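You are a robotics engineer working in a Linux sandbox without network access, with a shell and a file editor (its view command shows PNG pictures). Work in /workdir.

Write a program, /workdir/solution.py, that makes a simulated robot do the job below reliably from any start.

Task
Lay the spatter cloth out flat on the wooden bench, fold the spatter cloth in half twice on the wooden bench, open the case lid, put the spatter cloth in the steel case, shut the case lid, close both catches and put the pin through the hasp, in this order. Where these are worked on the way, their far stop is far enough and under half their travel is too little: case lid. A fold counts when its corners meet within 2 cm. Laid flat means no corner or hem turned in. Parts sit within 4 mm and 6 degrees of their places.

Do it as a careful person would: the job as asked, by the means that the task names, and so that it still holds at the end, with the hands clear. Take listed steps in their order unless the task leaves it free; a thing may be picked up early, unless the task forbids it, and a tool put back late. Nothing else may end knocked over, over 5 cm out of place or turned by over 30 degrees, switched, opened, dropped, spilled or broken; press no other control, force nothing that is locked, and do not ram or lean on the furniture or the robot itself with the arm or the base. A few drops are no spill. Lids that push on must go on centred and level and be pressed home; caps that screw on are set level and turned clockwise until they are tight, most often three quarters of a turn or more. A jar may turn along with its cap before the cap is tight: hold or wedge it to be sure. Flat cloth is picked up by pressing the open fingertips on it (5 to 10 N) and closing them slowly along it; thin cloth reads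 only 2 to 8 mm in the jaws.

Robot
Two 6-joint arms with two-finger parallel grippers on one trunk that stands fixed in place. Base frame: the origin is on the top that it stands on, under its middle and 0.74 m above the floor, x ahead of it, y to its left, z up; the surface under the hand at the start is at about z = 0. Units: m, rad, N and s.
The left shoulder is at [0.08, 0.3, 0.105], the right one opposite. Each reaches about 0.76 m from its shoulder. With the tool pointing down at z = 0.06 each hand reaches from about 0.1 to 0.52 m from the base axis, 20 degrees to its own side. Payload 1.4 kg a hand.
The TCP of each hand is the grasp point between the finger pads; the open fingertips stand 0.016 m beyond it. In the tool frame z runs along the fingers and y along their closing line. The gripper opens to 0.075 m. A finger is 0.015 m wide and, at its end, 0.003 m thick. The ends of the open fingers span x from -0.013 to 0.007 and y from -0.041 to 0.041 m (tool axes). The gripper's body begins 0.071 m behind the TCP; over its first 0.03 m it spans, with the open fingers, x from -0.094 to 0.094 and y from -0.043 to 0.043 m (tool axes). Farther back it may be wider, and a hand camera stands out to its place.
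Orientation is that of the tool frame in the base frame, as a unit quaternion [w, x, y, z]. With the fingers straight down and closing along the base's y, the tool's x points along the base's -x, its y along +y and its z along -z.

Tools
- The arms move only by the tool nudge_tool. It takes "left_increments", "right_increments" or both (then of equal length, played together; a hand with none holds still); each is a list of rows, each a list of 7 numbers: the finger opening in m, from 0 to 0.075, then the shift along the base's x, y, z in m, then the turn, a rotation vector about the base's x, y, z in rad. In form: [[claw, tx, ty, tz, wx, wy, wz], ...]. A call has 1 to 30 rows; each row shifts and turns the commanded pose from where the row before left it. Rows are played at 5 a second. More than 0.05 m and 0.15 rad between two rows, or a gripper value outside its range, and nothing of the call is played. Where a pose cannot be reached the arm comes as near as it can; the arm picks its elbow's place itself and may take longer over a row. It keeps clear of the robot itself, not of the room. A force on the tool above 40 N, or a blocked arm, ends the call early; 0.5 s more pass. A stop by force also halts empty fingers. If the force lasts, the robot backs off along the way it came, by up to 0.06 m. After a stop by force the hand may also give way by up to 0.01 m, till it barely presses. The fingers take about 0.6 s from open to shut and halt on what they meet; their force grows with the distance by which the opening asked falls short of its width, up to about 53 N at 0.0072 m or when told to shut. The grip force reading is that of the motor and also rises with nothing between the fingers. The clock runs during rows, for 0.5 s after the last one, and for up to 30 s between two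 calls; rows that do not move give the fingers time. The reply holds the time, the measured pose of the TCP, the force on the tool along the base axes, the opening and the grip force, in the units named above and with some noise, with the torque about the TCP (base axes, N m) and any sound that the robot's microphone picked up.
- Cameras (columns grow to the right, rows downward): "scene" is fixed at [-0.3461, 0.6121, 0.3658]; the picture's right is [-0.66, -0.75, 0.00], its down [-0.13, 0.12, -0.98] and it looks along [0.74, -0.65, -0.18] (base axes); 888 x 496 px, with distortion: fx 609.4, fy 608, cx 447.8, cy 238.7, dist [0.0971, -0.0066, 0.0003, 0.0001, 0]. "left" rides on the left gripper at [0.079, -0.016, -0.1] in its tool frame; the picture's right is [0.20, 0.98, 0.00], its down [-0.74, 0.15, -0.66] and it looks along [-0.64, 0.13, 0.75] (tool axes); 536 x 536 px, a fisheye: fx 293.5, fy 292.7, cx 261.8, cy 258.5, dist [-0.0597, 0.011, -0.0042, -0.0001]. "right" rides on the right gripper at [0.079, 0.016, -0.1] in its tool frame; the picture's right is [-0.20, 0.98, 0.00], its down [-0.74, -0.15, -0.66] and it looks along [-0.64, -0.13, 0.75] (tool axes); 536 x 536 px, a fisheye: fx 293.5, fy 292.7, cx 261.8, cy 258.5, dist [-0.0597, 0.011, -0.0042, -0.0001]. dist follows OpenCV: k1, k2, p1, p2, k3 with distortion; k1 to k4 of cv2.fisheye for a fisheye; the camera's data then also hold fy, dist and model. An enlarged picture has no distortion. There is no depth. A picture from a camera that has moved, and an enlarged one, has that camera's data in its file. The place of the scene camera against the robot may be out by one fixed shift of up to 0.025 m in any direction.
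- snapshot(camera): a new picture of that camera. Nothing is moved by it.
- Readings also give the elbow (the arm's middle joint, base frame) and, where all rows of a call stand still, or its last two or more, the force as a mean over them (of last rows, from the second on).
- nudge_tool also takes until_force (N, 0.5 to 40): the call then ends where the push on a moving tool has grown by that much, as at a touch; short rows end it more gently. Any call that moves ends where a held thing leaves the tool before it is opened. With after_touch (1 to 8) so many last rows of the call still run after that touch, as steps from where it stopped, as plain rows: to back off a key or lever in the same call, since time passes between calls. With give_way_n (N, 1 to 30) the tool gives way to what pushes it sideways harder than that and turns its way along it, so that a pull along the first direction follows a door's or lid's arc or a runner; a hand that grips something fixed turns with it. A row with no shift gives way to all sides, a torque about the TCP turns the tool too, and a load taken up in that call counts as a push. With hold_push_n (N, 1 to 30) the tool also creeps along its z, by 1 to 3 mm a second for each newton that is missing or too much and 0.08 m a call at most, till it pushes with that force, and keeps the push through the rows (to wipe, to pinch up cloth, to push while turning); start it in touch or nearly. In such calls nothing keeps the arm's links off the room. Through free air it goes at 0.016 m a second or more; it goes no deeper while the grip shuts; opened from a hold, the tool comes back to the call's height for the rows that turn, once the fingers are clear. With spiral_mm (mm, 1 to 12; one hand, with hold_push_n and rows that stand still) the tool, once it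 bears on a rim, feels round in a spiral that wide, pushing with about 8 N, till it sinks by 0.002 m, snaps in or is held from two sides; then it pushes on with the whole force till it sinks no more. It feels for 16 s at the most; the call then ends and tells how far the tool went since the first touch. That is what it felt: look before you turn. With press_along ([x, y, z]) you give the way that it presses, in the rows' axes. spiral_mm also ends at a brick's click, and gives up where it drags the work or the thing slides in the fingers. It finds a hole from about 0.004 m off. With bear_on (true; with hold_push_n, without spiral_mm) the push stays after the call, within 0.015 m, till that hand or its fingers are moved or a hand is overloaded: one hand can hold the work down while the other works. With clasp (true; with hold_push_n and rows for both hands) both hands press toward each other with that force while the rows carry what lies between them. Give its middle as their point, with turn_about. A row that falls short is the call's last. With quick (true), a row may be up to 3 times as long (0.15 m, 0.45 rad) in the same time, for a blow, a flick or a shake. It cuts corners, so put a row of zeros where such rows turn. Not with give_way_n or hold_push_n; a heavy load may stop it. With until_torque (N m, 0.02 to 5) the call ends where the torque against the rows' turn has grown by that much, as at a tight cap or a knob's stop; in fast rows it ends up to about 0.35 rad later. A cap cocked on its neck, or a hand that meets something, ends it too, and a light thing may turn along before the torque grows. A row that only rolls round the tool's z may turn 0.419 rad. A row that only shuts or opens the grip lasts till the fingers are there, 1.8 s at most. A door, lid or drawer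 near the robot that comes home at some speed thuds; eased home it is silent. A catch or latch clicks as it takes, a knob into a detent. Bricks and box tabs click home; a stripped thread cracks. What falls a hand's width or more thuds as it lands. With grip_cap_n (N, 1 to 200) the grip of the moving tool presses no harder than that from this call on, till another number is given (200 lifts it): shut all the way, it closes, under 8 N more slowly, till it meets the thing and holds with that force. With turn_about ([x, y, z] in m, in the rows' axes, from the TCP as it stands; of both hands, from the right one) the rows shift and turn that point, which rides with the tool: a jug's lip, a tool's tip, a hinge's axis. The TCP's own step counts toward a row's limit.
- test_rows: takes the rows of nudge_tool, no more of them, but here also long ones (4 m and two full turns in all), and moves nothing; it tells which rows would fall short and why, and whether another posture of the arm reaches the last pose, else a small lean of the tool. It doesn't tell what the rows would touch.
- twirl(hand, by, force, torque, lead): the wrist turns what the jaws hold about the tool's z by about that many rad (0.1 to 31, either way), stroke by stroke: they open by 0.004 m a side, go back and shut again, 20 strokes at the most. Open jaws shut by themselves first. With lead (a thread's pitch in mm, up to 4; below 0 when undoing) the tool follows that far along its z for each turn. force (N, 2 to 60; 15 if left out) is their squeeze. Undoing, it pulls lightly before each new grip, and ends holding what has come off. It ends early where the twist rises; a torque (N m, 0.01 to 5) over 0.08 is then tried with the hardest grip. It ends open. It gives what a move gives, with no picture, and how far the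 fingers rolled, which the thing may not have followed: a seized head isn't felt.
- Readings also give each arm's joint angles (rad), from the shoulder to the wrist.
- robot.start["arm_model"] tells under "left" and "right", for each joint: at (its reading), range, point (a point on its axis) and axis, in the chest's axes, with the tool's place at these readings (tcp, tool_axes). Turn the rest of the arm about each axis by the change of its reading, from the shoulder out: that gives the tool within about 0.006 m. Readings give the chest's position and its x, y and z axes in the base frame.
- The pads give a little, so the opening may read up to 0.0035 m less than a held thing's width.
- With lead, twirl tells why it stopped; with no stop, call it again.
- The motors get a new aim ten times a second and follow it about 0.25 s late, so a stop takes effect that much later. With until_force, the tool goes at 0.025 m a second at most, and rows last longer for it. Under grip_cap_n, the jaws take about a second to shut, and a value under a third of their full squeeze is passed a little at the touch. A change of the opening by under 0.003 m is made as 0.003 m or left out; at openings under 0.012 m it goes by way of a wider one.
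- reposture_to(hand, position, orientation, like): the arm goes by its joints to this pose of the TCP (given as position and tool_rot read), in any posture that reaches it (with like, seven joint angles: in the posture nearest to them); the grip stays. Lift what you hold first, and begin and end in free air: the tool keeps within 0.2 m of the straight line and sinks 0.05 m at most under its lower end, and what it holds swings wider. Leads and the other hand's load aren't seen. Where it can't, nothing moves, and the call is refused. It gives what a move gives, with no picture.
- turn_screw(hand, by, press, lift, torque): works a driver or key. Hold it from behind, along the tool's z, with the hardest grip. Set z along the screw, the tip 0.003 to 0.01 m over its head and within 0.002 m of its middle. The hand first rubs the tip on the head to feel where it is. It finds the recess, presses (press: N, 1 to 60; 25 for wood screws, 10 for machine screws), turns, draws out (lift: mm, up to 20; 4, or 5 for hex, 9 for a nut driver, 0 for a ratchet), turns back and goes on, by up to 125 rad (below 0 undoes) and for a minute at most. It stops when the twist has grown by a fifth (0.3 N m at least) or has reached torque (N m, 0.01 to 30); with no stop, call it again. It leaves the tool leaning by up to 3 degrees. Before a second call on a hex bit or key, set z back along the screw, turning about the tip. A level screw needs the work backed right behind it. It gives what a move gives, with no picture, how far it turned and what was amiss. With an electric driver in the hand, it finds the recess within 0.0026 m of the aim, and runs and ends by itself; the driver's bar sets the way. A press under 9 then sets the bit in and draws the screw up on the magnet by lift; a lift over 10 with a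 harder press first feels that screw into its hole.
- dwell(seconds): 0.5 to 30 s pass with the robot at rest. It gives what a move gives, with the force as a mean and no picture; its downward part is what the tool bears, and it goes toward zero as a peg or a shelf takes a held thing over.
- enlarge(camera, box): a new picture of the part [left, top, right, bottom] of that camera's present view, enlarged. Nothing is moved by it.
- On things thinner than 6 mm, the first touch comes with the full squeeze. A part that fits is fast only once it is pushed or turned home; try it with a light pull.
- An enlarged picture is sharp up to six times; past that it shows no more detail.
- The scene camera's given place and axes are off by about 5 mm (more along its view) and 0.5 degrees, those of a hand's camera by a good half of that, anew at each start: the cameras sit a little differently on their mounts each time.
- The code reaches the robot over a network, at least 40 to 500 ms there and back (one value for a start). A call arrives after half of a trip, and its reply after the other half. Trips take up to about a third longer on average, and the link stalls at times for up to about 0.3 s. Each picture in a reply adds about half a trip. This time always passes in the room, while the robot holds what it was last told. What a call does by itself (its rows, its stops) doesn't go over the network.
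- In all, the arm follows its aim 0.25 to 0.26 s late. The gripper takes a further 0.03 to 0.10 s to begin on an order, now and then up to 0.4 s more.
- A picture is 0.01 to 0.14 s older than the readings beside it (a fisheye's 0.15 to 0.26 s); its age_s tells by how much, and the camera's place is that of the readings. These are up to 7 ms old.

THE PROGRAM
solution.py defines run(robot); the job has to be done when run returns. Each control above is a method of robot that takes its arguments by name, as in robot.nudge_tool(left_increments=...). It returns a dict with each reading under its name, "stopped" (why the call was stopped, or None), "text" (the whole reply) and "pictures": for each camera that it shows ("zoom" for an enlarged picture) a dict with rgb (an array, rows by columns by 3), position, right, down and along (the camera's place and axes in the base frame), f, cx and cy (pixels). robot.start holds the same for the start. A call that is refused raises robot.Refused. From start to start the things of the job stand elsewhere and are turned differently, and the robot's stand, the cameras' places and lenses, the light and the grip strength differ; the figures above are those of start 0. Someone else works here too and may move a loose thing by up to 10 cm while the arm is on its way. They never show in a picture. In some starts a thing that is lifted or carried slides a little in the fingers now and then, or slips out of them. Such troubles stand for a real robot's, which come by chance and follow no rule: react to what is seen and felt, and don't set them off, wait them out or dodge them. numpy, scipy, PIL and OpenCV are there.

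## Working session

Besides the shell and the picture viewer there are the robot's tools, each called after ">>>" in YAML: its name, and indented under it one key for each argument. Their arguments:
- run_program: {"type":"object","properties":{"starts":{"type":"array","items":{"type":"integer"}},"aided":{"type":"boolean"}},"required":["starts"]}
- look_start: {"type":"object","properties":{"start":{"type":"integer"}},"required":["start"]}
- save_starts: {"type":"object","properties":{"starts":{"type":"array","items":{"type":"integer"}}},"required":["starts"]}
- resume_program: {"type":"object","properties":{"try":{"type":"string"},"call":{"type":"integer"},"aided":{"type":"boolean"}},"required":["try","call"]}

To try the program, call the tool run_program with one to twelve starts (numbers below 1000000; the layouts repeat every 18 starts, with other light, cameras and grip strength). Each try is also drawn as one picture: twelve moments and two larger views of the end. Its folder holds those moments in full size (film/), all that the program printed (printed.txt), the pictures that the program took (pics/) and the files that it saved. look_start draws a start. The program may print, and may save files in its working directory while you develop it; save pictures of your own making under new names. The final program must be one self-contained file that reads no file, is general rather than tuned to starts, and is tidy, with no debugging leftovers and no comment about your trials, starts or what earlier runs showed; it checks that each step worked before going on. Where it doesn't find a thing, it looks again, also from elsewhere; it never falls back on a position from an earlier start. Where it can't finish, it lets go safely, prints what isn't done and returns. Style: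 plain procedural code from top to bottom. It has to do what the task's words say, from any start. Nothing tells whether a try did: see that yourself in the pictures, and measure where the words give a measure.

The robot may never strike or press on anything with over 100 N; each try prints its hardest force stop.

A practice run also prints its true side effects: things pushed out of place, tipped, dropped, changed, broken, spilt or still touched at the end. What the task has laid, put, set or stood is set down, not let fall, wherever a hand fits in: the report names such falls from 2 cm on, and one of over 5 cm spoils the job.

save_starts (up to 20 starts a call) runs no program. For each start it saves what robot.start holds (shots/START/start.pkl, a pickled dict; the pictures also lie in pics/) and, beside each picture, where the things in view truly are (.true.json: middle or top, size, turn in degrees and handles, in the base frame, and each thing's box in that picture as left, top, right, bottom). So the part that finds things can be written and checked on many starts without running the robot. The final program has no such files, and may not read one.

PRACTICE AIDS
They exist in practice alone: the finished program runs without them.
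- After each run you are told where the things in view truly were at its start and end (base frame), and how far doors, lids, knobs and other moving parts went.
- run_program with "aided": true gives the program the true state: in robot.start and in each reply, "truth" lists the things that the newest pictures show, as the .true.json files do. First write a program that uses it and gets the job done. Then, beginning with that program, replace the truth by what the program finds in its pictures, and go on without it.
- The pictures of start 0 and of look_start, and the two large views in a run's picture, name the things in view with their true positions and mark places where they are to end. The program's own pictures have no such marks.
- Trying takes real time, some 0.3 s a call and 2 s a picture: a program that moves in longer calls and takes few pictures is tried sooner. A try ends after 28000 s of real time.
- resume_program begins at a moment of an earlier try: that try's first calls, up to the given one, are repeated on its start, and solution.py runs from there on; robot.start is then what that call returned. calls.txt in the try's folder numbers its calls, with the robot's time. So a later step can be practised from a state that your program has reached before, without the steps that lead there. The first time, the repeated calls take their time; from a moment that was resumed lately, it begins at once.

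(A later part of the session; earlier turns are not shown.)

```bash
cd /workdir; ls; ls runs | tail -15; wc -l src/*.py; for d in runs/042_start*; do echo "== $d"; grep -E "STATE|\] (LAY|SWAP|turn |drag|FAILED|GAVE|MISS|ridge|hems|closed|folded|in case)" $d/log.txt | sed -E 's/^\[[0-9]+ t=([0-9]+)[^]]*\] (STATE )?/\1:/' | cut -c1-28 | awk '{printf "%s %s| ", $1, $2}'; echo; done
```

```text
dev
pics
runs
shots
solution.py
src
start0
039_start10
040_start10
041_start10
042_start109
042_start111
042_start115
042_start116
042_start117
042_start120
042_start121
042_start14
042_start16
042_start17
042_start5
042_start6
   171 src/a_geom.py
   119 src/b_calib.py
   367 src/c_move.py
   174 src/d_hold.py
    85 src/dev.py
   232 src/e_see.py
   327 src/f_flat.py
   268 src/g_fold.py
   123 src/h_case.py
   303 src/i_pin.py
    92 src/x17.py
    37 src/x18.py
    37 src/x19.py
    30 src/x20.py
    25 src/z_main.py
  2390 total
== runs/042_start109
27:flat 0.29| 27:turn 2.3| 66:turned 0.35| 66:drag left| 142:near 0.52| 142:drag left| 216:near 0.52| 247:LAY True| 300:flat 0.99| 300:ridge1 0.08679| 311:hems left| 311:hems right| 340:hems left| 340:MISS1 left| 340:hems right| 340:MISS1 right| 389:fold1 0.52| 389:folded? [0.323,0.154]| 389:ridge2 0.00281| 394:hems right| 429:closed 0.0043| 450:closed 0.0102| 464:closed 0.004| 480:closed 0.003| 484:hems right| 484:MISS2 -1.665| 527:fold2 0.27| 527:folded? [0.173,0.1598]| 527:folded? [0.173,0.1598]| 592:packet 0.27| 660:stowed 0.24| 660:in case| 
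== runs/042_start111
24:flat 0.29| 24:turn 1.925| 51:turned 0.32| 51:drag left| 111:near 0.4| 111:drag left| 173:near 0.39| 173:drag left| 233:near 0.4| 262:LAY True| 314:flat 0.55| 314:turn 2.3| 348:flat 0.49| 348:turn 1.567| 377:flat 0.49| 377:drag left| 442:near 0.75| 470:LAY True| 512:flat 0.99| 512:ridge1 0.09754| 521:hems left| 521:hems right| 541:hems left| 541:MISS1 left| 541:hems right| 541:MISS1 right| 569:flat 0.58| 594:LAY True| 612:GAVE UP| 
== runs/042_start115
19:flat 0.28| 19:turn 2.3| 50:turned 0.35| 50:turn 0.7005| 86:turned 0.37| 86:drag left| 150:near 0.54| 178:LAY True| 225:flat 0.99| 225:ridge1 0.1978| 237:hems left| 237:hems right| 256:hems left| 256:MISS1 left| 256:hems right| 256:MISS1 right| 289:flat 0.55| 314:LAY True| 364:flat 1| 364:ridge1 0.3014| 374:hems left| 374:hems right| 393:hems left| 393:MISS1 left| 393:hems right| 393:MISS1 right| 420:flat 0.54| 443:LAY True| 488:flat 0.99| 488:ridge1 0.4297| 498:hems left| 498:hems right| 519:hems left| 519:MISS1 left| 519:hems right| 519:MISS1 right| 562:fold1 0.52| 562:folded? [0.3125,0.1567]| 562:ridge2 0.0001671| 569:hems right| 596:closed 0.0037| 608:closed 0.003| 610:GAVE UP| 
== runs/042_start116
23:flat 0.3| 23:turn 1.803| 51:turned 0.33| 51:drag left| 120:near 0.43| 120:drag left| 178:near 0.48| 210:LAY True| 257:flat 0.99| 257:ridge1 0.06716| 267:hems left| 267:hems right| 292:hems left| 292:MISS1 left| 292:hems right| 292:MISS1 right| 331:fold1 0.51| 331:folded? [0.3185,0.1526]| 331:ridge2 0.006729| 335:hems right| 366:closed 0.0061| 377:closed 0.0097| 386:closed 0.0071| 402:closed 0.0029| 405:hems right| 405:MISS2 5.779| 443:fold2 0.28| 443:folded? [0.1647,0.1645]| 443:folded? [0.1647,0.1645]| 492:packet 0.28| 551:stowed 0.28| 551:in case| 
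== runs/042_start117
65:flat 0.27| 65:turn 1.911| 90:turned 0.32| 90:drag left| 148:near 0.47| 175:LAY True| 215:flat 0.72| 215:drag left| 275:near 0.72| 304:LAY True| 343:flat 0.67| 343:turn 2.3| 372:flat 0.56| 372:turn 2.091| 409:flat 0.52| 409:drag left| 467:near 0.72| 492:LAY True| 538:flat 0.98| 538:drag left| 587:near 0.96| 617:LAY True| 645:GAVE UP| 
== runs/042_start120
23:flat 0.31| 23:turn 2.01| 54:turned 0.37| 54:drag left| 109:near 0.59| 137:LAY True| 181:flat 0.95| 181:drag left| 224:near 0.93| 224:drag left| 252:near 0.97| 252:drag left| 315:near 0.99| 315:drag left| 371:near 0.97| 371:drag left| 430:near 1| 430:drag left| 474:near 0.84| 498:LAY True| 538:flat 1| 538:ridge1 0.1023| 549:hems left| 549:hems right| 568:hems left| 568:MISS1 left| 568:hems right| 568:MISS1 right| 597:flat 0.56| 609:GAVE UP| 
== runs/042_start121
60:flat 0.24| 60:turn 2.138| 81:turned 0.3| 81:turn 0.6328| 112:turned 0.31| 112:drag left| 172:near 0.51| 198:LAY True| 245:flat 0.81| 245:drag left| 311:near 0.85| 311:drag left| 368:near 0.86| 368:drag left| 416:near 0.79| 416:drag left| 475:near 0.8| 508:SWAP True| 558:flat 0.48| 558:drag left| 625:near 0.49| 625:drag left| 630:FAILED File| 648:flat 0.49| 648:drag left| 653:FAILED File| 653:GAVE UP| 
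== runs/042_start14
107:flat 0.27| 107:turn 1.985| 135:turned 0.32| 135:drag left| 202:near 0.41| 202:drag left| 256:near 0.44| 286:LAY True| 330:flat 0.94| 330:drag left| 396:near 0.95| 396:drag left| 450:near 0.98| 450:drag left| 516:near 0.99| 516:drag left| 566:near 0.85| 566:drag left| 621:near 0.85| 646:SWAP True| 685:flat 0.52| 689:GAVE UP| 
== runs/042_start16
104:flat 0.28| 104:turn 2.3| 137:turned 0.36| 137:drag left| 195:near 0.54| 225:LAY True| 274:flat 1| 274:ridge1 0.06561| 284:hems left| 284:hems right| 309:hems left| 309:MISS1 left| 309:hems right| 309:MISS1 right| 342:flat 0.62| 374:LAY True| 422:flat 1| 422:ridge1 0.06623| 436:hems left| 436:hems right| 462:hems left| 462:MISS1 left| 462:hems right| 462:MISS1 right| 504:fold1 0.49| 504:folded? [0.314,0.152]| 504:ridge2 0.005322| 509:hems right| 535:closed 0.0037| 546:closed 0.0029| 559:closed 0.0034| 575:closed 0.0031| 578:hems right| 578:MISS2 47.73| 599:dropped 0.25| 599:drag right| 617:drag right| 652:fold1 0.36| 652:folded? [0.2299,0.1542]| 652:folded? [0.2299,0.1542]| 652:GAVE UP| 
== runs/042_start17
27:flat 0.27| 27:turn 2.09| 55:turned 0.33| 55:drag left| 126:near 0.54| 126:drag left| 201:near 0.57| 261:near 0.57| 318:near 0.58| 344:near 0.58| 344:drag left| 412:near 0.59| 436:near 0.59| 458:near 0.59| 458:LAY False| 477:flat 0.59| 477:drag left| 534:near 0.6| 559:LAY True| 609:flat 0.99| 609:ridge1 0.07562| 617:GAVE UP| 
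== runs/042_start5
120:flat 0.27| 120:turn 2.3| 148:turned 0.31| 148:drag left| 211:near 0.36| 211:drag left| 276:near 0.5| 334:near 0.51| 334:drag left| 400:near 0.51| 400:drag left| 460:near 0.51| 490:LAY True| 536:flat 0.9| 536:drag left| 597:near 0.95| 597:drag left| 659:near 0.97| 659:drag left| 686:drag right| 698:GAVE UP| 
== runs/042_start6
100:flat 0.29| 100:turn 2.3| 131:turned 0.41| 131:drag left| 208:near 0.57| 235:LAY True| 291:flat 1| 291:ridge1 0.08713| 301:hems left| 301:hems right| 327:hems left| 327:MISS1 left| 327:hems right| 327:MISS1 right| 355:flat 0.56| 389:LAY True| 432:flat 1| 432:ridge1 0.08258| 442:hems left| 442:hems right| 462:hems left| 462:MISS1 left| 462:hems right| 462:MISS1 right| 492:flat 0.56| 521:LAY True| 563:flat 1| 563:ridge1 0.08621| 572:hems left| 572:hems right| 590:hems left| 590:MISS1 left| 590:hems right| 590:MISS1 right| 632:fold1 0.51| 632:folded? [0.3106,0.1561]| 632:ridge2 0.002159| 638:hems right| 662:closed 0.0038| 674:closed 0.0032| 686:closed 0.0043| 693:GAVE UP| 
```

```bash
cd /workdir; cat src/g_fold.py; cat src/dev.py; cat src/x20.py
```

```text
# ---------------------------------------------------------------- folding

# A fold is pinched up as a ridge along the middle line. Hung from it and drawn along, both halves come down as one.
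GATHER = 0.055  # the opening from which a ridge is pinched up
TENT = 0.07  # at this height of the ridge the cloth is taut, and its ends still lie on the bench
OVERLAP = {"left": 0.005, "right": -0.006}  # the top layer's lead at each end; it makes up for the second fold's
ALL_LAYERS = 0.00285  # the jaws read more than this on four layers
P = dict(tilt=0, push=7)  # dev


def drape(places, way, length, ends, lean):
    """Hang the held cloth over these places, draw it along `way` as it sinks so that all layers trail, and let go."""
    draw(places, way, [(0, length + 0.02)], 0.003, step=0.015)
    look("right"); note("hang", in_bench(true_corners()))  # dev
    draw(places, way, [(0.02, length + 0.004), (0.05, length - 0.012), (0.085, length - 0.025)], 0.01, step=0.012)
    look("right")  # dev
    S.held.update({hand: spin(lean * np.cross(UP, way)) @ S.held[hand] for hand in places})
    draw(places, way, ends, 0.003, step=0.012)
    look("right"); note("release", *(tip_pose(h)[1][:, 2] for h in places))  # dev
    fingers(places, [0.012, 0.022, 0.022, 0.022])
    look("right")  # dev
    carry({hand: [tip_pose(hand)[0] + lean * ahead * way + z * UP for ahead, z in ((0.04, 0.03), (0.05, 0.08))]
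           for hand in places}, 0.012)


def drop_ridge(hands, way):
    """Lay a ridge down to one side and let go of it."""
    carry({hand: [tip_pose(hand)[0] * [1, 1, 0] + ahead * way + z * UP for ahead, z in ((0.03, 0.055), (0.05, 0.02))]
           for hand in hands}, 0.012)
    let_go(hands, 0.04)


def hems_about(hand, way, inward, offsets, at):
    """How far the cloth reaches on the bench behind and ahead of a hand's fingertips, by that hand's camera.

    The hems are traced at offsets along `inward`, and measured at the offset `at`. NaN for one that is hidden."""
    view, steps, reaches = look(hand), np.arange(0.03, 0.21, CELL), []
    orange, clear = orangeness(view), unhidden(view)
    for sign in (-1, 1):
        grid = tip_pose(hand)[0] * [1, 1, 0] + CELL * UP + sign * steps[:, None] * way + offsets[:, None, None] * inward
        seen, cloth = sample(view, clear, grid) > 0.99, sample(view, orange, grid) > 0.5
        hem = (cloth & seen)[:, :-6] & np.all([(seen & ~cloth)[:, k:k - 6] for k in range(1, 6)], 0)
        found = hem.any(1)
        ends = steps[np.argmax(hem[found] * np.arange(hem.shape[1]), 1)] + CELL / 2
        reaches.append(theilslopes(ends, offsets[found] - at, method="joint")[1] if found.sum() > 5 else np.nan)
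    note("hems", hand, 1000 * np.array(reaches), "true", np.sort(1000 * (true_corners() - tip_pose(hand)[0]) @ way).round(), width(hand))  # dev
    LOG[-1].update(tag=f"hems{tip_pose(hand)[0][2] > .03 and S.grip[hand] == 0:d}", way=way)  # dev
    return reaches


def on_middle(hand, point, way, inward):
    """A point of the cloth's middle line, set right by a look from above it."""
    behind, ahead = hems_about(hand, way, inward, np.arange(0.01, 0.12, 0.005), 0.03)
    off = (tip_pose(hand)[0] - point) @ way + (ahead - behind) / 2
    return point + 0.6 * off * way if abs(behind + ahead - CLOTH) < 0.016 and abs(off) < 0.012 else point


def raise_middle(mask):
    """Pinch up a ridge across the flat cloth, a hand at each end of it. Returns the way across it, or None."""
    corners = outer_corners(mask)
    ends = {"left": corners[[0, 3]].mean(0), "right": corners[[1, 2]].mean(0)}
    way = into_cloth(ends)
    inward = {hand: SIDE[hand] * np.cross(way, UP) for hand in SIDE}
    points = {hand: ends[hand] + 0.018 * inward[hand] for hand in SIDE}
    x, y, _ = in_bench(points["right"])
    if x < TRAY_X + 0.04:
        points["right"] += max(TRAY_Y + 0.02 - y, 0) * inward["right"]
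    axes, cost = stances(points, dict.fromkeys(SIDE, heading(way)), GATHER, 0, 1)
    note("ridge1", cost, *(x for h in SIDE for x in (axes[h][:, 0], axes[h][:, 2])), S.trim)  # dev
    for hand in ("right", "left"):
        points[hand] += 0.01 * inward[hand] * (axes[hand][:, 0] @ inward[hand] > 0)
        tilt = S.trim[hand][1] + P["tilt"] * max(size(axes[hand][:2, 2]) - 0.2, 0)
        hover(hand, points[hand], spin(tilt * np.cross(way, UP)) @ axes[hand], GATHER)
    for hand in SIDE:
        points[hand] = on_middle(hand, points[hand], way, inward[hand]) + (S.trim[hand][0] + 0.002 - OVERLAP[hand] / 2) * way
    if not pinch(points, push=P["push"]):
        let_go(SIDE)
        return None
    draw({hand: points[hand] - 0.0015 * inward[hand] for hand in SIDE}, way, [(0, TENT)], 0.003, step=0.012)
    return way


def halves_match(way, within):
    """True if the two halves of the raised cloth are as long as they should be. If not, trims the next pinch."""
    way, good = into_cloth({hand: tip_pose(hand)[0] for hand in SIDE}), True
    for hand in SIDE:
        behind, ahead = hems_about(hand, way, SIDE[hand] * np.cross(way, UP), np.arange(0, 0.09, 0.005), -0.015)
        miss = ahead - behind - OVERLAP[hand] + 0.002
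        good &= holds(hand) and abs(miss) < within and ahead + behind > 0.175
        if abs(miss) > 0.014:
            S.trim[hand] += np.sign(miss) * np.array([0.002, -0.02])
        elif abs(miss) > 0:
            S.trim[hand][0] += 0.25 * miss
        note("MISS1", hand, 1000 * miss, 1000 * (ahead + behind))  # dev
    return good


def fold_first(mask, within):
    """Fold the flat cloth into a strip that lies across the lane, its crease toward the robot. True if it was laid."""
    way = raise_middle(mask)
    if way is None:
        return False
    if not halves_match(way, within):
        drop_ridge(SIDE, way)
        return False
    length, span = (CLOTH - GATHER) / 2 + 0.006, size(between_hands())
    carry({hand: [tip_pose(hand)[0] * [1, 1, 0] + (length + 0.025) * UP] for hand in SIDE}, 0.015)
    turn_held(SIDE, S.bench[2] - heading(way))
    places = abreast(min(out_from_robot(0.445), 0.105), LANE, 0, span)
    drape(places, -away(), length, [(0.135, length - 0.07), (0.175, 0.03), (0.19, 0.016)], 0.6)
    return True


def close_on(point, way):
    """Let go of the ridge, and close the right hand on it at another point, clear of what lies flat."""
    fingers(["right"], [0.012, 0.03])
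    shift(["right"], 0.035 * UP)
    go("right", point + 0.04 * UP, stance("right", point + 0.006 * UP, heading(way), 0.05)[0], grip=0.045)
    go("right", point + 0.01 * UP)
    settle({"right": point + 0.006 * UP})
    openings = [*np.arange(0.04, 0, -0.004), 0, 0, 0]
    play({"right": [[opening, 0, 0, 0.0002 * (-1) ** k, 0, 0, 0] for k, opening in enumerate(openings)]})
    S.held["right"] = tip_pose("right")[1]
    look("right"); note("closed", width("right"))  # dev


def raise_strip_middle(mask):
    """Pinch up a ridge at the strip's crease, where both layers come, work it across, and hold it by its middle.

    Returns the way across the ridge and whether all layers are held."""
    corners = outer_corners(mask)
    crease, way = corners[:2].mean(0), unit(corners[1] - corners[0])
    across, rim = np.cross(UP, way), rim_of(mask) - crease
    middle = rim[abs(rim @ way) < 0.03] @ across
    crease, breadth = crease + middle.min() * across, np.ptp(middle)
    point = crease + 0.006 * across
    R, cost = stance("right", point, heading(way), 0.068)
    note("ridge2", cost, R[:, 2], breadth, S.trim)  # dev
    hover("right", point, R, 0.068)
    point = on_middle("right", point, way, across) + S.trim["strip"][0] * way
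    if not pinch({"right": point}):
        return way, False
    go("right", point + 0.008 * UP)
    reached, goals, spare = 0.04, [0.33, 0.62, 0.9, 0.55], 3
    while goals:
        close_on(point + (goals[0] * breadth - 0.006) * across, way)
        if width("right") > ALL_LAYERS or spare == 0:
            reached = goals.pop(0)
        else:
            goals.insert(0, (reached + goals[0]) / 2)
            spare -= 1
    draw({"right": point + (reached * breadth - 0.006) * across}, way, [(0, TENT)], 0.003, step=0.012)
    return way, holds("right")


def ends_match(way, within):
    """True if the two halves of the raised strip are equally long. If not, trims the next pinch."""
    behind, ahead = hems_about("right", way, np.cross(UP, way), np.arange(-0.06, 0.061, 0.005), 0.05)
    note("MISS2", 1000 * (ahead - behind), 1000 * (ahead + behind))  # dev
    if abs(ahead - behind) < 0.03:
        S.trim["strip"][0] += 0.25 * (ahead - behind)
    return abs(ahead - behind) < within and 0.175 < ahead + behind < 0.235


def pull_straight():
    """Draw the two ends of the strip's crease apart."""
    corners = outer_corners(survey(lane_middle())[1])
    state("dropped")  # dev
    way = unit(corners[1] - corners[0])
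    slack = max(CLOTH - size(corners[1] - corners[0]), 0) / 2 + 0.004
    starts = {hand: corner + 0.02 * (np.cross(UP, way) + SIDE[hand] * way) for hand, corner in zip(SIDE, corners)}
    drag({hand: (start, start - SIDE[hand] * slack * way) for hand, start in starts.items()})


def fold_second(mask, within):
    """Fold the strip into a packet, its new crease to the right. True if it was laid."""
    way, held = raise_strip_middle(mask)
    if not (held and ends_match(way, within)):
        drop_ridge(["right"], way) if held else let_go(["right"])
        pull_straight()
        return False
    length, right = 0.135, np.cross(away(), UP)
    turn_held(["right"], heading(right) - heading(way))
    carry({"right": [tip_pose("right")[0] * [1, 1, 0] + (length + 0.025) * UP]}, 0.012)
    path = [(0.125, length - 0.03), (0.165, length - 0.035), (0.205, length - 0.06), (0.235, 0.045), (0.245, 0.016)]
    drape({"right": at_bench(out_from_robot(0.35), -0.2)}, right, length, path, 0.6)
    return True


def is_folded(mask, length):
    """True if an outline is that of the cloth folded evenly to half its breadth and to this length."""
    sides = bundle(mask)[1]
    note("folded?", sides, mask.sum() * CELL ** 2 / sides.prod())  # dev
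    even = mask.sum() * CELL ** 2 > 0.87 * sides.prod()
    return even and abs(sides[0] - length - 0.003) < 0.022 and abs(sides[1] - CLOTH / 2 - 0.005) < 0.02


def fold_twice():
    """Lay the cloth flat and fold it twice, anew from where it is not as it should be."""
    S.trim = {name: np.zeros(2) for name in (*SIDE, "strip")}
    for attempt in range(8):
        if not fold_first(lay_flat()[1], 0.009 + 0.001 * attempt):
            continue
        mask = survey(lane_middle())[1]
        state("fold1")  # dev
        for retry in range(5):
            if not is_folded(mask, CLOTH):
                break
            laid = fold_second(mask, 0.01 + 0.001 * retry)
            mask = survey(lane_middle())[1]
            state("fold2" if laid else "fold1")  # dev
        if is_folded(mask, CLOTH / 2):
            return
    raise Failed("the folds are not even")


# ---------------------------------------------------------------- putting the cloth in the case

def take_edge(edge, way, bite, tilt, rise=0.0):
    """Pinch all layers at a point of an edge with the right hand. True if cloth is then held."""
    point = edge * [1, 1, 0] + (bite - GAP) / 2 * way + rise * UP
    R, cost = stance("right", point, heading(way), bite + GAP, tilt)
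    note("take_edge", cost, R[:, 2])  # dev
    if cost > 6:
        return False
    hover("right", point, R, bite + GAP)
    if is_bare(look("right"), edge + 0.02 * way):
        return False
    if not pinch({"right": point}):
        let_go(["right"])
    return holds("right") and S.grip["right"] == 0


def lay_in_case(length, aside):
    """Carry the packet, held by its crease, over the open case and lay it on the floor from the hinge on."""
    way, places = level(S.case[2] - np.pi / 2), {"right": at_case(aside, 0.092, 0.004)}
    carry({"right": [tip_pose("right")[0] * [1, 1, 0] + (length + 0.09) * UP]}, step=0.015)
    draw(places, way, [(0.15, length + 0.09), (0.05, length + 0.08), (0.005, length + 0.045)], 0.01, step=0.015)
    scene()  # dev
    drape(places, way, length, [(0.122, length - 0.08), (0.145, 0.032), (0.155, 0.018)], 0.35)


def lies_in_case():
    """True if views from above show cloth on the case's floor and none on or over its walls."""
    x, y = np.meshgrid(*[np.arange(-0.14, 0.14, 0.002)] * 2)
    ring, views = np.maximum(abs(x), abs(y)), []
    for _ in range(2):
        views.append(look_over("right", square(at_case(0, 0, 0.004), 0.2), views, 0.3))
    orange = np.min([sample(view, (orangeness(view) > 0.5) | (unhidden(view) == 0), at_case(x, y, 0.05)) for view in views], 0)
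    seen = np.max([sample(view, unhidden(view), at_case(x, y, 0.05)) for view in views], 0)
    inside, over = ((orange * seen)[where].sum() * 0.002 ** 2 for where in (ring < 0.1, ring > 0.107))
    state("stowed"); note("in case", inside, over)  # dev
    return inside > 0.008 and over < 0.0001


def stow():
    for tilt in (0.14, 0.1, 0.18, 0.14):
        box, sides = bundle(survey(lane_middle())[1])
        state("packet")  # dev
        crease, way = (box[1] + box[2]) / 2, unit(box[0] - box[1])
        if take_edge(crease, way, 0.045, tilt, 0.003):
            turn_held(["right"], S.case[2] + np.pi / 2 - heading(way))
            lay_in_case(0.125, 0)
            if lies_in_case():
                return
    raise Failed("the cloth is not in the case")


import pickle, time, traceback, collections
LOG = []; TXT = []; D = SimpleNamespace(calls=0, t0=time.time(), truth={}, start=None, case0=None)
def fmt(x):
    if isinstance(x, (np.ndarray, list, tuple)):
        try: return str(np.round(np.array(x, float), 4).tolist()).replace(' ', '')
        except Exception: return str(x)
    return f'{x:.4g}' if isinstance(x, (float, np.floating)) else str(x)
def note(*a):
    TXT.append(f'[{D.calls} t={S.reply["clock"]:.0f} w={time.time()-D.t0:.0f}] ' + ' '.join(map(fmt, a)))
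def keep_view(view):
    v = dict(view); v['png'] = cv2.imencode('.jpg', v.pop('rgb'), [cv2.IMWRITE_JPEG_QUALITY, 97, cv2.IMWRITE_JPEG_SAMPLING_FACTOR, cv2.IMWRITE_JPEG_SAMPLING_FACTOR_444])[1]; v['call'] = D.calls; v['truth'] = dict(D.truth); v['case'] = S.case
    v['where'] = [f.name for f in traceback.extract_stack()[-7:-2] if f.name[0] != '<']; v['errors'] = S.errors[view['hand']] if view.get('hand') in SIDE else None
    LOG.append(v)
    t = D.truth['spatter cloth']
    note('  view', len(LOG) - 1, view.get('hand'), '/'.join(v['where'][-3:]), in_bench(true_corners()).round(3), t['lies_open'], t['top_z'])
BLANK = dict(now=-1, centre=[0, 0, 0], yaw=0, own_corners=np.zeros((4, 3)), lies_open=-1, top_z=-1)
def take_truth(r):
    for t in (r.get('truth') or [])[::-1]:
        if t['name'] == 'steel case':
            k = [k for k in t if k.startswith('top') and np.size(t[k]) == 3]
            if not k: continue
            t = dict(t, centre=t[k[0]])
        D.truth[t['name']] = {**BLANK, **t}
    if D.case0 is None and D.truth['steel case'] is not BLANK: D.case0 = np.array(D.truth['steel case']['centre']) * [1, 1, 0]
class Proxy:
    def __init__(self, robot):
        self.r = robot; self.start = robot.start; self.Refused = robot.Refused
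        D.truth = {k: BLANK for k in ('spatter cloth', 'steel case', 'case lid', 'locking pin')}; take_truth(robot.start)
    def __getattr__(self, name):
        def call(**kw):
            if S.reply['clock'] > LIMIT and not getattr(D, 'over', 0): D.over = 1; raise RuntimeError('time')
            r = getattr(self.r, name)(**kw); D.calls += 1; take_truth(r)
            if 'left_position' in r:
                S.reply = r
                where = '/'.join(f.name for f in traceback.extract_stack()[-6:-1] if f.name not in ('play', 'follow', 'run', 'main', '<module>'))
                extra = [l for l in r['text'].split('\n') if l and not l.startswith(('left', 'right', 'chest', 'clock'))]
                for h in SIDE:
                    if h + '_increments' in kw or kw.get('hand') == h or name == 'dwell':
                        note('   ', where, h[0], len(kw.get(h + '_increments', [])), 'tip', in_bench(tip_pose(h)[0]), 'F', r[h + '_force'], 'M', r[h + '_moment'], 'w', r[h + '_grip_width'], r[h + '_grip_force'], r['stopped'] or '', *extra)
            return r
        return call
def dump():
    pickle.dump(dict(views=LOG, state={k: v for k, v in vars(S).items() if k not in ('robot', 'reply', 'random')}, start=D.start, case0=D.case0), open('log.pkl', 'wb'))
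    open('log.txt', 'w').write('\n'.join(TXT) + '\n')
def scene(tag=''):
    v = dict(S.robot.snapshot(camera='scene')['pictures']['scene']); keep_view(v)
main, LIMIT = run, 1250
def run(robot):
    robot = Proxy(robot)
    try: main(robot)
    except Exception:
        TXT.append(traceback.format_exc()); print(traceback.format_exc()[-200:])
    finally: dump()
def in_truth(p):
    return at_bench(*(np.array(p, float) - (0 if D.case0 is None else D.case0)).T)
def true_corners():
    return in_truth(D.truth['spatter cloth']['own_corners'])
def state(tag):
    T=D.truth['spatter cloth']; c=in_bench(true_corners())
    note('STATE',tag,T['lies_open'],T['top_z'],c.round(3),'pairs mm',[round(1000*size(c[i]-c[j])) for i,j in ((0,1),(3,2),(0,3),(1,2),(0,2),(1,3))]); LOG[-1]['tag']=str(tag)
def truth_of(p):
    d=size((true_corners()-p)[:,:2]); return f'c{d.argmin()}:{1000*d.min():.0f}'
def dev_resume(robot, keep_case=False):
    import zlib, base64
    S.reply=robot.start
    robot.start=dict(robot.start,pictures={h:robot.snapshot(camera=h)['pictures'][h] for h in SIDE}); begin(robot)
    saved=pickle.loads(zlib.decompress(base64.b64decode(SAVED)))
    D.start=min(saved,key=lambda s:min(size(np.array(saved[s]['q'])-joints(h)).min() for h in SIDE))
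    vars(S).update(saved[D.start]['state']); D.case0=saved[D.start]['case0']; S.lid_open=False
    if not keep_case: S.case=S.bench
    S.grip={h:(width(h) if width(h)>.01 else 0) for h in SIDE}; note('resumed',D.start,time.time()%10000)
def dev_start(robot):
    import zlib, base64
    begin(robot); saved=pickle.loads(zlib.decompress(base64.b64decode(SAVED)))
    far=lambda s:size(np.array(saved[s]['scene'])-robot.start['pictures']['scene']['position'])
    D.start=min(saved,key=far)
    if far(D.start)>1e-4: D.start=-1; find_case()
    else:
        st=saved[D.start]['state']; S.errors=st['errors']; S.case=S.bench=st['bench']; D.case0=saved[D.start]['case0']
        for hand in SIDE: shift([hand], [-0.08, 0, 0.02]); park(hand)
    note('start',D.start); S.near={hand:near_edge(hand) for hand in SIDE}; clear_lane()
def true_box():
    c=true_corners()*[1,1,0]; return c[np.argsort((heading(c-c.mean(0))-S.bench[2]-np.pi/2)%(2*np.pi))]


LIMIT = 700
def is_folded(mask, length):
    sides = bundle(mask)[1]; note("folded?", sides, mask.sum() * CELL ** 2 / sides.prod())
    return abs(sides[0] - length) < .035 and sides[1] < .19
_flat = lay_flat
def lay_flat():
    if getattr(D, 'strip', 0): raise RuntimeError('no unfold')
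    return _flat()
_first = fold_first
def fold_first(*a):
    D.strip = _first(*a); return D.strip
def discard():
    D.over = 1; put_down(); mask = survey(lane_middle())[1]; p = middle_of(mask)
    hover('right', p, stance('right', p, S.bench[2], .06)[0], .06); pinch({'right': p})
    q = at_bench(out_from_robot(.37), -.45)
    carry({'right': [p + .25 * UP, q + .25 * UP, q + .04 * UP]}, .03); let_go(['right'])
def main(robot):
    global LIMIT
    dev_start(robot); LIMIT = S.reply['clock'] + 600
    P.update(tilt=.15 * (D.start in (115, 120)), push=10 if D.start in (111, 120, 109, 116) else 7); note('KIND', P)
    try:
        fold_twice(); LIMIT = 1200
        open_lid(); stow(); shut_lid()
    except Exception:
        note('GAVE UP', traceback.format_exc()[-300:])
        if S.lid_open: return
        discard(); LIMIT = S.reply['clock'] + 280; D.over = 0
    close_catches(); pin_the_hasp(); note('DONE')
```

```bash
cd /workdir; for s in 109 111 115 116 120 16 6; do echo "== $s"; grep -E "\] (STATE (fold|packet|stowed|dropped)|MISS|ridge|hems|closed|folded|in case|KIND|PARAM)" runs/042_start$s/log.txt | sed -E 's/^\[[0-9]+ t=([0-9]+)[^]]*\] (STATE )?/\1:/' | cut -c1-230; done
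```

```text
== 109
10:KIND {'tilt': 0.0, 'push': 10}
300:ridge1 0.08679 [-0.0483,0.9876,-0.1494] [0.0073,-0.1493,-0.9888] [0.0489,-0.9988,-0.0] [-0.0,0.0,-1.0] {'left': array([0., 0.]), 'right': array([0., 0.]), 'strip': array([0., 0.])}
311:hems left [152.75,149.5667] true [-153.0,-151.0,144.0,149.0] 0.0551
311:hems right [156.2353,151.5455] true [-149.0,-146.0,149.0,154.0] 0.0551
340:hems left [92.7,89.7333] true [-97.0,-92.0,82.0,91.0] 0.0026
340:MISS1 left -5.967 182.4
340:hems right [98.5,81.9231] true [-97.0,-92.0,82.0,91.0] 0.0026
340:MISS1 right -8.577 180.4
389:fold1 0.52 0.019 [[0.042,-0.174,0.001],[0.043,-0.19,0.003],[0.019,-0.496,0.001],[0.034,-0.47,0.013]] pairs mm [16.0,32.0,296.0,307.0,323.0,280.0]
389:folded? [0.323,0.154] 0.9503
389:ridge2 0.00281 [0.0,0.0,-1.0] 0.152 {'left': array([-0.00149167,  0.        ]), 'right': array([-0.00214423,  0.        ]), 'strip': array([0., 0.])}
394:hems right [152.5,163.5] true [-154.0,-138.0,142.0,168.0] 0.0677
429:closed 0.0043
450:closed 0.0102
464:closed 0.004
480:closed 0.003
484:hems right [102.0743,100.4091] true [-105.0,-84.0,72.0,91.0] 0.003
484:MISS2 -1.665 202.5
527:fold2 0.27 0.027 [[0.093,-0.308,0.003],[0.093,-0.328,0.008],[0.108,-0.35,0.001],[0.09,-0.315,0.001]] pairs mm [21.0,39.0,8.0,28.0,45.0,15.0]
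527:folded? [0.173,0.1598] 0.8945
527:folded? [0.173,0.1598] 0.8945
592:packet 0.27 0.027 [[0.093,-0.308,0.003],[0.093,-0.328,0.008],[0.108,-0.35,0.001],[0.09,-0.315,0.001]] pairs mm [21.0,39.0,8.0,28.0,45.0,15.0]
660:stowed 0.24 0.06 [[-0.066,-0.064,0.005],[0.059,0.068,0.007],[0.056,0.066,0.005],[-0.012,-0.087,0.005]] pairs mm [182.0,167.0,59.0,4.0,178.0,170.0]
660:in case 0.01388 1.595e-05
== 111
9:KIND {'tilt': 0.0, 'push': 10}
512:ridge1 0.09754 [0.0128,0.9553,-0.2955] [-0.0039,-0.2955,-0.9553] [-0.0133,-0.9987,0.05] [-0.0007,-0.05,-0.9988] {'left': array([0., 0.]), 'right': array([0., 0.]), 'strip': array([0., 0.])}
521:hems left [154.9375,155.5] true [-153.0,-153.0,145.0,147.0] 0.0546
521:hems right [151.6667,150.75] true [-153.0,-152.0,145.0,148.0] 0.0551
541:hems left [91.75,104.7333] true [-92.0,-91.0,91.0,100.0] 0.0024
541:MISS1 left 9.983 196.5
541:hems right [90.5,96.3] true [-92.0,-91.0,91.0,100.0] 0.002
541:MISS1 right 13.8 186.8
== 115
9:KIND {'tilt': 0.15, 'push': 7}
225:ridge1 0.1978 [-0.0962,0.9344,-0.3429] [0.0351,-0.3411,-0.9394] [0.0153,-0.9986,0.05] [0.0008,-0.05,-0.9988] {'left': array([0., 0.]), 'right': array([0., 0.]), 'strip': array([0., 0.])}
237:hems left [147.0,145.5] true [-150.0,-147.0,151.0,152.0] 0.055
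237:hems right [157.5,149.5] true [-152.0,-149.0,149.0,150.0] 0.055
256:hems left [92.5,93.0] true [-88.0,-87.0,82.0,95.0] 0.0023
256:MISS1 left -2.5 185.5
256:hems right [92.9,80.7273] true [-88.0,-87.0,82.0,95.0] 0.0023
256:MISS1 right -4.173 173.6
364:ridge1 0.3014 [-0.0852,0.9355,-0.3429] [0.0311,-0.3415,-0.9394] [0.0036,-0.9987,0.05] [0.0002,-0.05,-0.9988] {'left': array([-0.000625,  0.      ]), 'right': array([-0.00104318,  0.        ]), 'strip': array([0., 0.])}
374:hems left [146.1,149.5] true [-148.0,-144.0,152.0,155.0] 0.055
374:hems right [157.5313,149.1538] true [-153.0,-149.0,147.0,150.0] 0.055
393:hems left [95.25,96.9412] true [-92.0,-85.0,76.0,99.0] 0.0023
393:MISS1 left -1.309 192.2
393:hems right [89.1667,75.8333] true [-92.0,-85.0,76.0,99.0] 0.0023
393:MISS1 right -5.333 165
488:ridge1 0.4297 [-0.0665,0.937,-0.3429] [0.0243,-0.342,-0.9394] [-0.0164,-0.9986,0.05] [-0.0008,-0.05,-0.9988] {'left': array([-0.00095221,  0.        ]), 'right': array([-0.00237652,  0.        ]), 'strip': array([0., 0.])}
498:hems left [150.5,144.7857] true [-154.0,-149.0,148.0,152.0] 0.055
498:hems right [157.5,151.5] true [-152.0,-148.0,149.0,153.0] 0.0545
519:hems left [86.3333,90.5] true [-90.0,-83.0,91.0,93.0] 0.0023
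519:MISS1 left 1.167 176.8
519:hems right [94.5,89.5] true [-90.0,-83.0,91.0,93.0] 0.0023
519:MISS1 right 3 184
562:fold1 0.52 0.009 [[-0.035,-0.178,0.001],[-0.03,-0.182,0.005],[-0.038,-0.489,0.002],[-0.04,-0.483,0.001]] pairs mm [8.0,6.0,305.0,307.0,311.0,301.0]
562:folded? [0.3125,0.1567] 0.9702
562:ridge2 0.0001671 [0.0,-0.0,-1.0] 0.1534 {'left': array([-0.00066054,  0.        ]), 'right': array([-0.00162652,  0.        ]), 'strip': array([0., 0.])}
569:hems right [153.7647,158.5] true [-156.0,-152.0,149.0,155.0] 0.0681
596:closed 0.0037
608:closed 0.003
== 116
9:KIND {'tilt': 0.0, 'push': 10}
257:ridge1 0.06716 [0.0112,0.9987,-0.05] [-0.0006,-0.05,-0.9988] [-0.0112,-0.9999,-0.0] [0.0,0.0,-1.0] {'left': array([0., 0.]), 'right': array([0., 0.]), 'strip': array([0., 0.])}
267:hems left [155.0,150.125] true [-146.0,-140.0,146.0,154.0] 0.0546
267:hems right [167.0,141.2273] true [-153.0,-147.0,139.0,147.0] 0.055
292:hems left [101.75,106.3462] true [-97.0,-88.0,81.0,107.0] 0.0023
292:MISS1 left 1.596 208.1
292:hems right [93.0,82.0] true [-96.0,-88.0,81.0,107.0] 0.0023
292:MISS1 right -3 175
331:fold1 0.51 0.027 [[0.027,-0.177,0.001],[0.04,-0.184,0.002],[0.031,-0.49,0.013],[0.03,-0.459,0.011]] pairs mm [15.0,31.0,282.0,306.0,313.0,275.0]
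331:folded? [0.3185,0.1526] 0.9358
331:ridge2 0.006729 [0.0,0.0,-1.0] 0.1523 {'left': array([0.00039904, 0.        ]), 'right': array([-0.00075,  0.     ]), 'strip': array([0., 0.])}
335:hems right [156.5,158.8846] true [-153.0,-146.0,129.0,160.0] 0.068
366:closed 0.0061
377:closed 0.0097
386:closed 0.0071
402:closed 0.0029
405:hems right [95.9706,101.75] true [-96.0,-79.0,82.0,91.0] 0.0029
405:MISS2 5.779 197.7
443:fold2 0.28 0.034 [[0.079,-0.312,0.003],[0.085,-0.328,0.009],[0.104,-0.359,0.001],[0.062,-0.335,0.001]] pairs mm [18.0,48.0,29.0,37.0,53.0,25.0]
443:folded? [0.1647,0.1645] 0.9094
443:folded? [0.1647,0.1645] 0.9094
492:packet 0.28 0.034 [[0.079,-0.312,0.003],[0.085,-0.328,0.009],[0.104,-0.359,0.001],[0.062,-0.335,0.001]] pairs mm [18.0,48.0,29.0,37.0,53.0,25.0]
551:stowed 0.28 0.038 [[0.081,0.058,0.011],[0.087,0.025,0.018],[0.108,0.0,0.005],[0.06,0.042,0.005]] pairs mm [34.0,64.0,27.0,35.0,64.0,34.0]
551:in case 0.01427 0
== 120
9:KIND {'tilt': 0.15, 'push': 10}
538:ridge1 0.1023 [-0.0196,0.9551,-0.2955] [0.0061,-0.2955,-0.9553] [0.0205,-0.9985,0.05] [0.001,-0.05,-0.9988] {'left': array([0., 0.]), 'right': array([0., 0.]), 'strip': array([0., 0.])}
549:hems left [149.0667,147.2727] true [-155.0,-145.0,148.0,150.0] 0.0549
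549:hems right [158.4615,144.6875] true [-156.0,-146.0,147.0,149.0] 0.0549
568:hems left [105.3,108.7917] true [-107.0,-79.0,76.0,104.0] 0.0022
568:MISS1 left 0.4917 214.1
568:hems right [85.2778,74.4] true [-107.0,-79.0,76.0,104.0] 0.0025
568:MISS1 right -2.878 159.7
== 16
83:KIND {'tilt': 0.0, 'push': 7}
274:ridge1 0.06561 [-0.0076,0.9987,-0.05] [0.0004,-0.05,-0.9988] [0.0077,-1.0,-0.0] [-0.0,0.0,-1.0] {'left': array([0., 0.]), 'right': array([0., 0.]), 'strip': array([0., 0.])}
284:hems left [157.5,152.5] true [-154.0,-150.0,149.0,151.0] 0.0545
284:hems right [155.0,154.2857] true [-155.0,-151.0,148.0,150.0] 0.0546
309:hems left [98.2308,96.7647] true [-120.0,-90.0,85.0,97.0] 0.0023
309:MISS1 left -4.466 195
309:hems right [123.5,87.875] true [-120.0,-90.0,85.0,97.0] 0.0018
309:MISS1 right -27.63 211.4
422:ridge1 0.06623 [-0.0075,0.9987,-0.05] [0.0004,-0.05,-0.9988] [0.0075,-0.9987,0.05] [0.0004,-0.05,-0.9988] {'left': array([-0.00111652,  0.        ]), 'right': array([-0.002,  0.02 ]), 'strip': array([0., 0.])}
436:hems left [158.375,148.4091] true [-153.0,-151.0,147.0,149.0] 0.0545
436:hems right [156.875,151.5] true [-153.0,-151.0,147.0,149.0] 0.0546
462:hems left [101.5,100.5] true [-101.0,-93.0,92.0,100.0] 0.0026
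462:MISS1 left -4 202
462:hems right [96.3333,94.3182] true [-101.0,-93.0,92.0,100.0] 0.0026
462:MISS1 right 5.985 190.7
504:fold1 0.49 0.026 [[0.036,-0.175,0.001],[0.043,-0.18,0.002],[0.04,-0.487,0.004],[0.041,-0.479,0.001]] pairs mm [9.0,9.0,304.0,307.0,312.0,299.0]
504:folded? [0.314,0.152] 0.9367
504:ridge2 0.005322 [0.0,0.0,-1.0] 0.1502 {'left': array([-0.00211652,  0.        ]), 'right': array([-0.00050379,  0.02      ]), 'strip': array([0., 0.])}
509:hems right [144.25,173.5] true [-141.0,-136.0,163.0,170.0] 0.068
535:closed 0.0037
546:closed 0.0029
559:closed 0.0034
575:closed 0.0031
578:hems right [55.8125,103.5417] true [-58.0,-31.0,77.0,97.0] 0.0031
578:MISS2 47.73 159.4
599:dropped 0.25 0.027 [[0.021,-0.266,0.001],[0.033,-0.285,0.001],[0.047,-0.394,0.002],[0.039,-0.414,0.003]] pairs mm [22.0,22.0,149.0,110.0,131.0,129.0]
652:fold1 0.36 0.03 [[0.076,-0.291,0.001],[0.084,-0.31,0.003],[0.069,-0.503,0.004],[0.057,-0.521,0.004]] pairs mm [21.0,22.0,231.0,194.0,212.0,213.0]
652:folded? [0.2299,0.1542] 0.9015
652:folded? [0.2299,0.1542] 0.9015
== 6
89:KIND {'tilt': 0.0, 'push': 7}
291:ridge1 0.08713 [-0.05,0.9875,-0.1494] [0.0076,-0.1492,-0.9888] [0.0505,-0.9975,0.05] [0.0025,-0.0499,-0.9988] {'left': array([0., 0.]), 'right': array([0., 0.]), 'strip': array([0., 0.])}
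301:hems left [154.1176,151.5882] true [-152.0,-149.0,149.0,155.0] 0.0551
301:hems right [161.5833,142.4] true [-154.0,-151.0,147.0,153.0] 0.0551
327:hems left [104.5,102.6] true [-102.0,-82.0,87.0,103.0] 0.0023
327:MISS1 left -4.9 207.1
327:hems right [91.2857,82.0] true [-102.0,-82.0,87.0,103.0] 0.0023
327:MISS1 right -1.286 173.3
432:ridge1 0.08258 [-0.0155,0.9886,-0.1494] [0.0023,-0.1494,-0.9888] [0.0156,-0.9986,0.05] [0.0008,-0.05,-0.9988] {'left': array([-0.001225,  0.      ]), 'right': array([-0.00032143,  0.        ]), 'strip': array([0., 0.])}
442:hems left [151.4167,154.3889] true [-148.0,-147.0,153.0,153.0] 0.0551
442:hems right [159.4,146.5] true [-150.0,-149.0,151.0,151.0] 0.0545
462:hems left [99.5,102.0] true [-98.0,-81.0,80.0,104.0] 0.0026
462:MISS1 left -0.5 201.5
462:hems right [91.7143,74.5] true [-98.0,-81.0,80.0,104.0] 0.0026
462:MISS1 right -9.214 166.2
563:ridge1 0.08621 [-0.0452,0.9877,-0.1494] [0.0068,-0.1493,-0.9888] [0.0456,-0.9977,0.05] [0.0023,-0.0499,-0.9988] {'left': array([-0.00135,  0.     ]), 'right': array([-0.002625,  0.      ]), 'strip': array([0., 0.])}
572:hems left [152.6429,155.0] true [-149.0,-147.0,150.0,155.0] 0.0551
572:hems right [154.5,149.875] true [-145.0,-143.0,154.0,159.0] 0.0551
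590:hems left [106.0833,103.3333] true [-104.0,-86.0,102.0,104.0] 0.0023
590:MISS1 left -5.75 209.4
590:hems right [95.0769,97.5] true [-104.0,-86.0,102.0,104.0] 0.0023
590:MISS1 right 10.42 192.6
632:fold1 0.51 0.013 [[-0.039,-0.174,0.001],[-0.037,-0.179,0.003],[-0.036,-0.485,0.005],[-0.04,-0.478,0.004]] pairs mm [6.0,8.0,304.0,306.0,311.0,299.0]
632:folded? [0.3106,0.1561] 0.9708
632:ridge2 0.002159 [0.0,0.0,-1.0] 0.1511 {'left': array([-0.0027875,  0.       ]), 'right': array([-1.92307692e-05,  0.00000000e+00]), 'strip': array([0., 0.])}
638:hems right [152.6333,157.5] true [-156.0,-151.0,148.0,155.0] 0.0684
662:closed 0.0038
674:closed 0.0032
686:closed 0.0043
```

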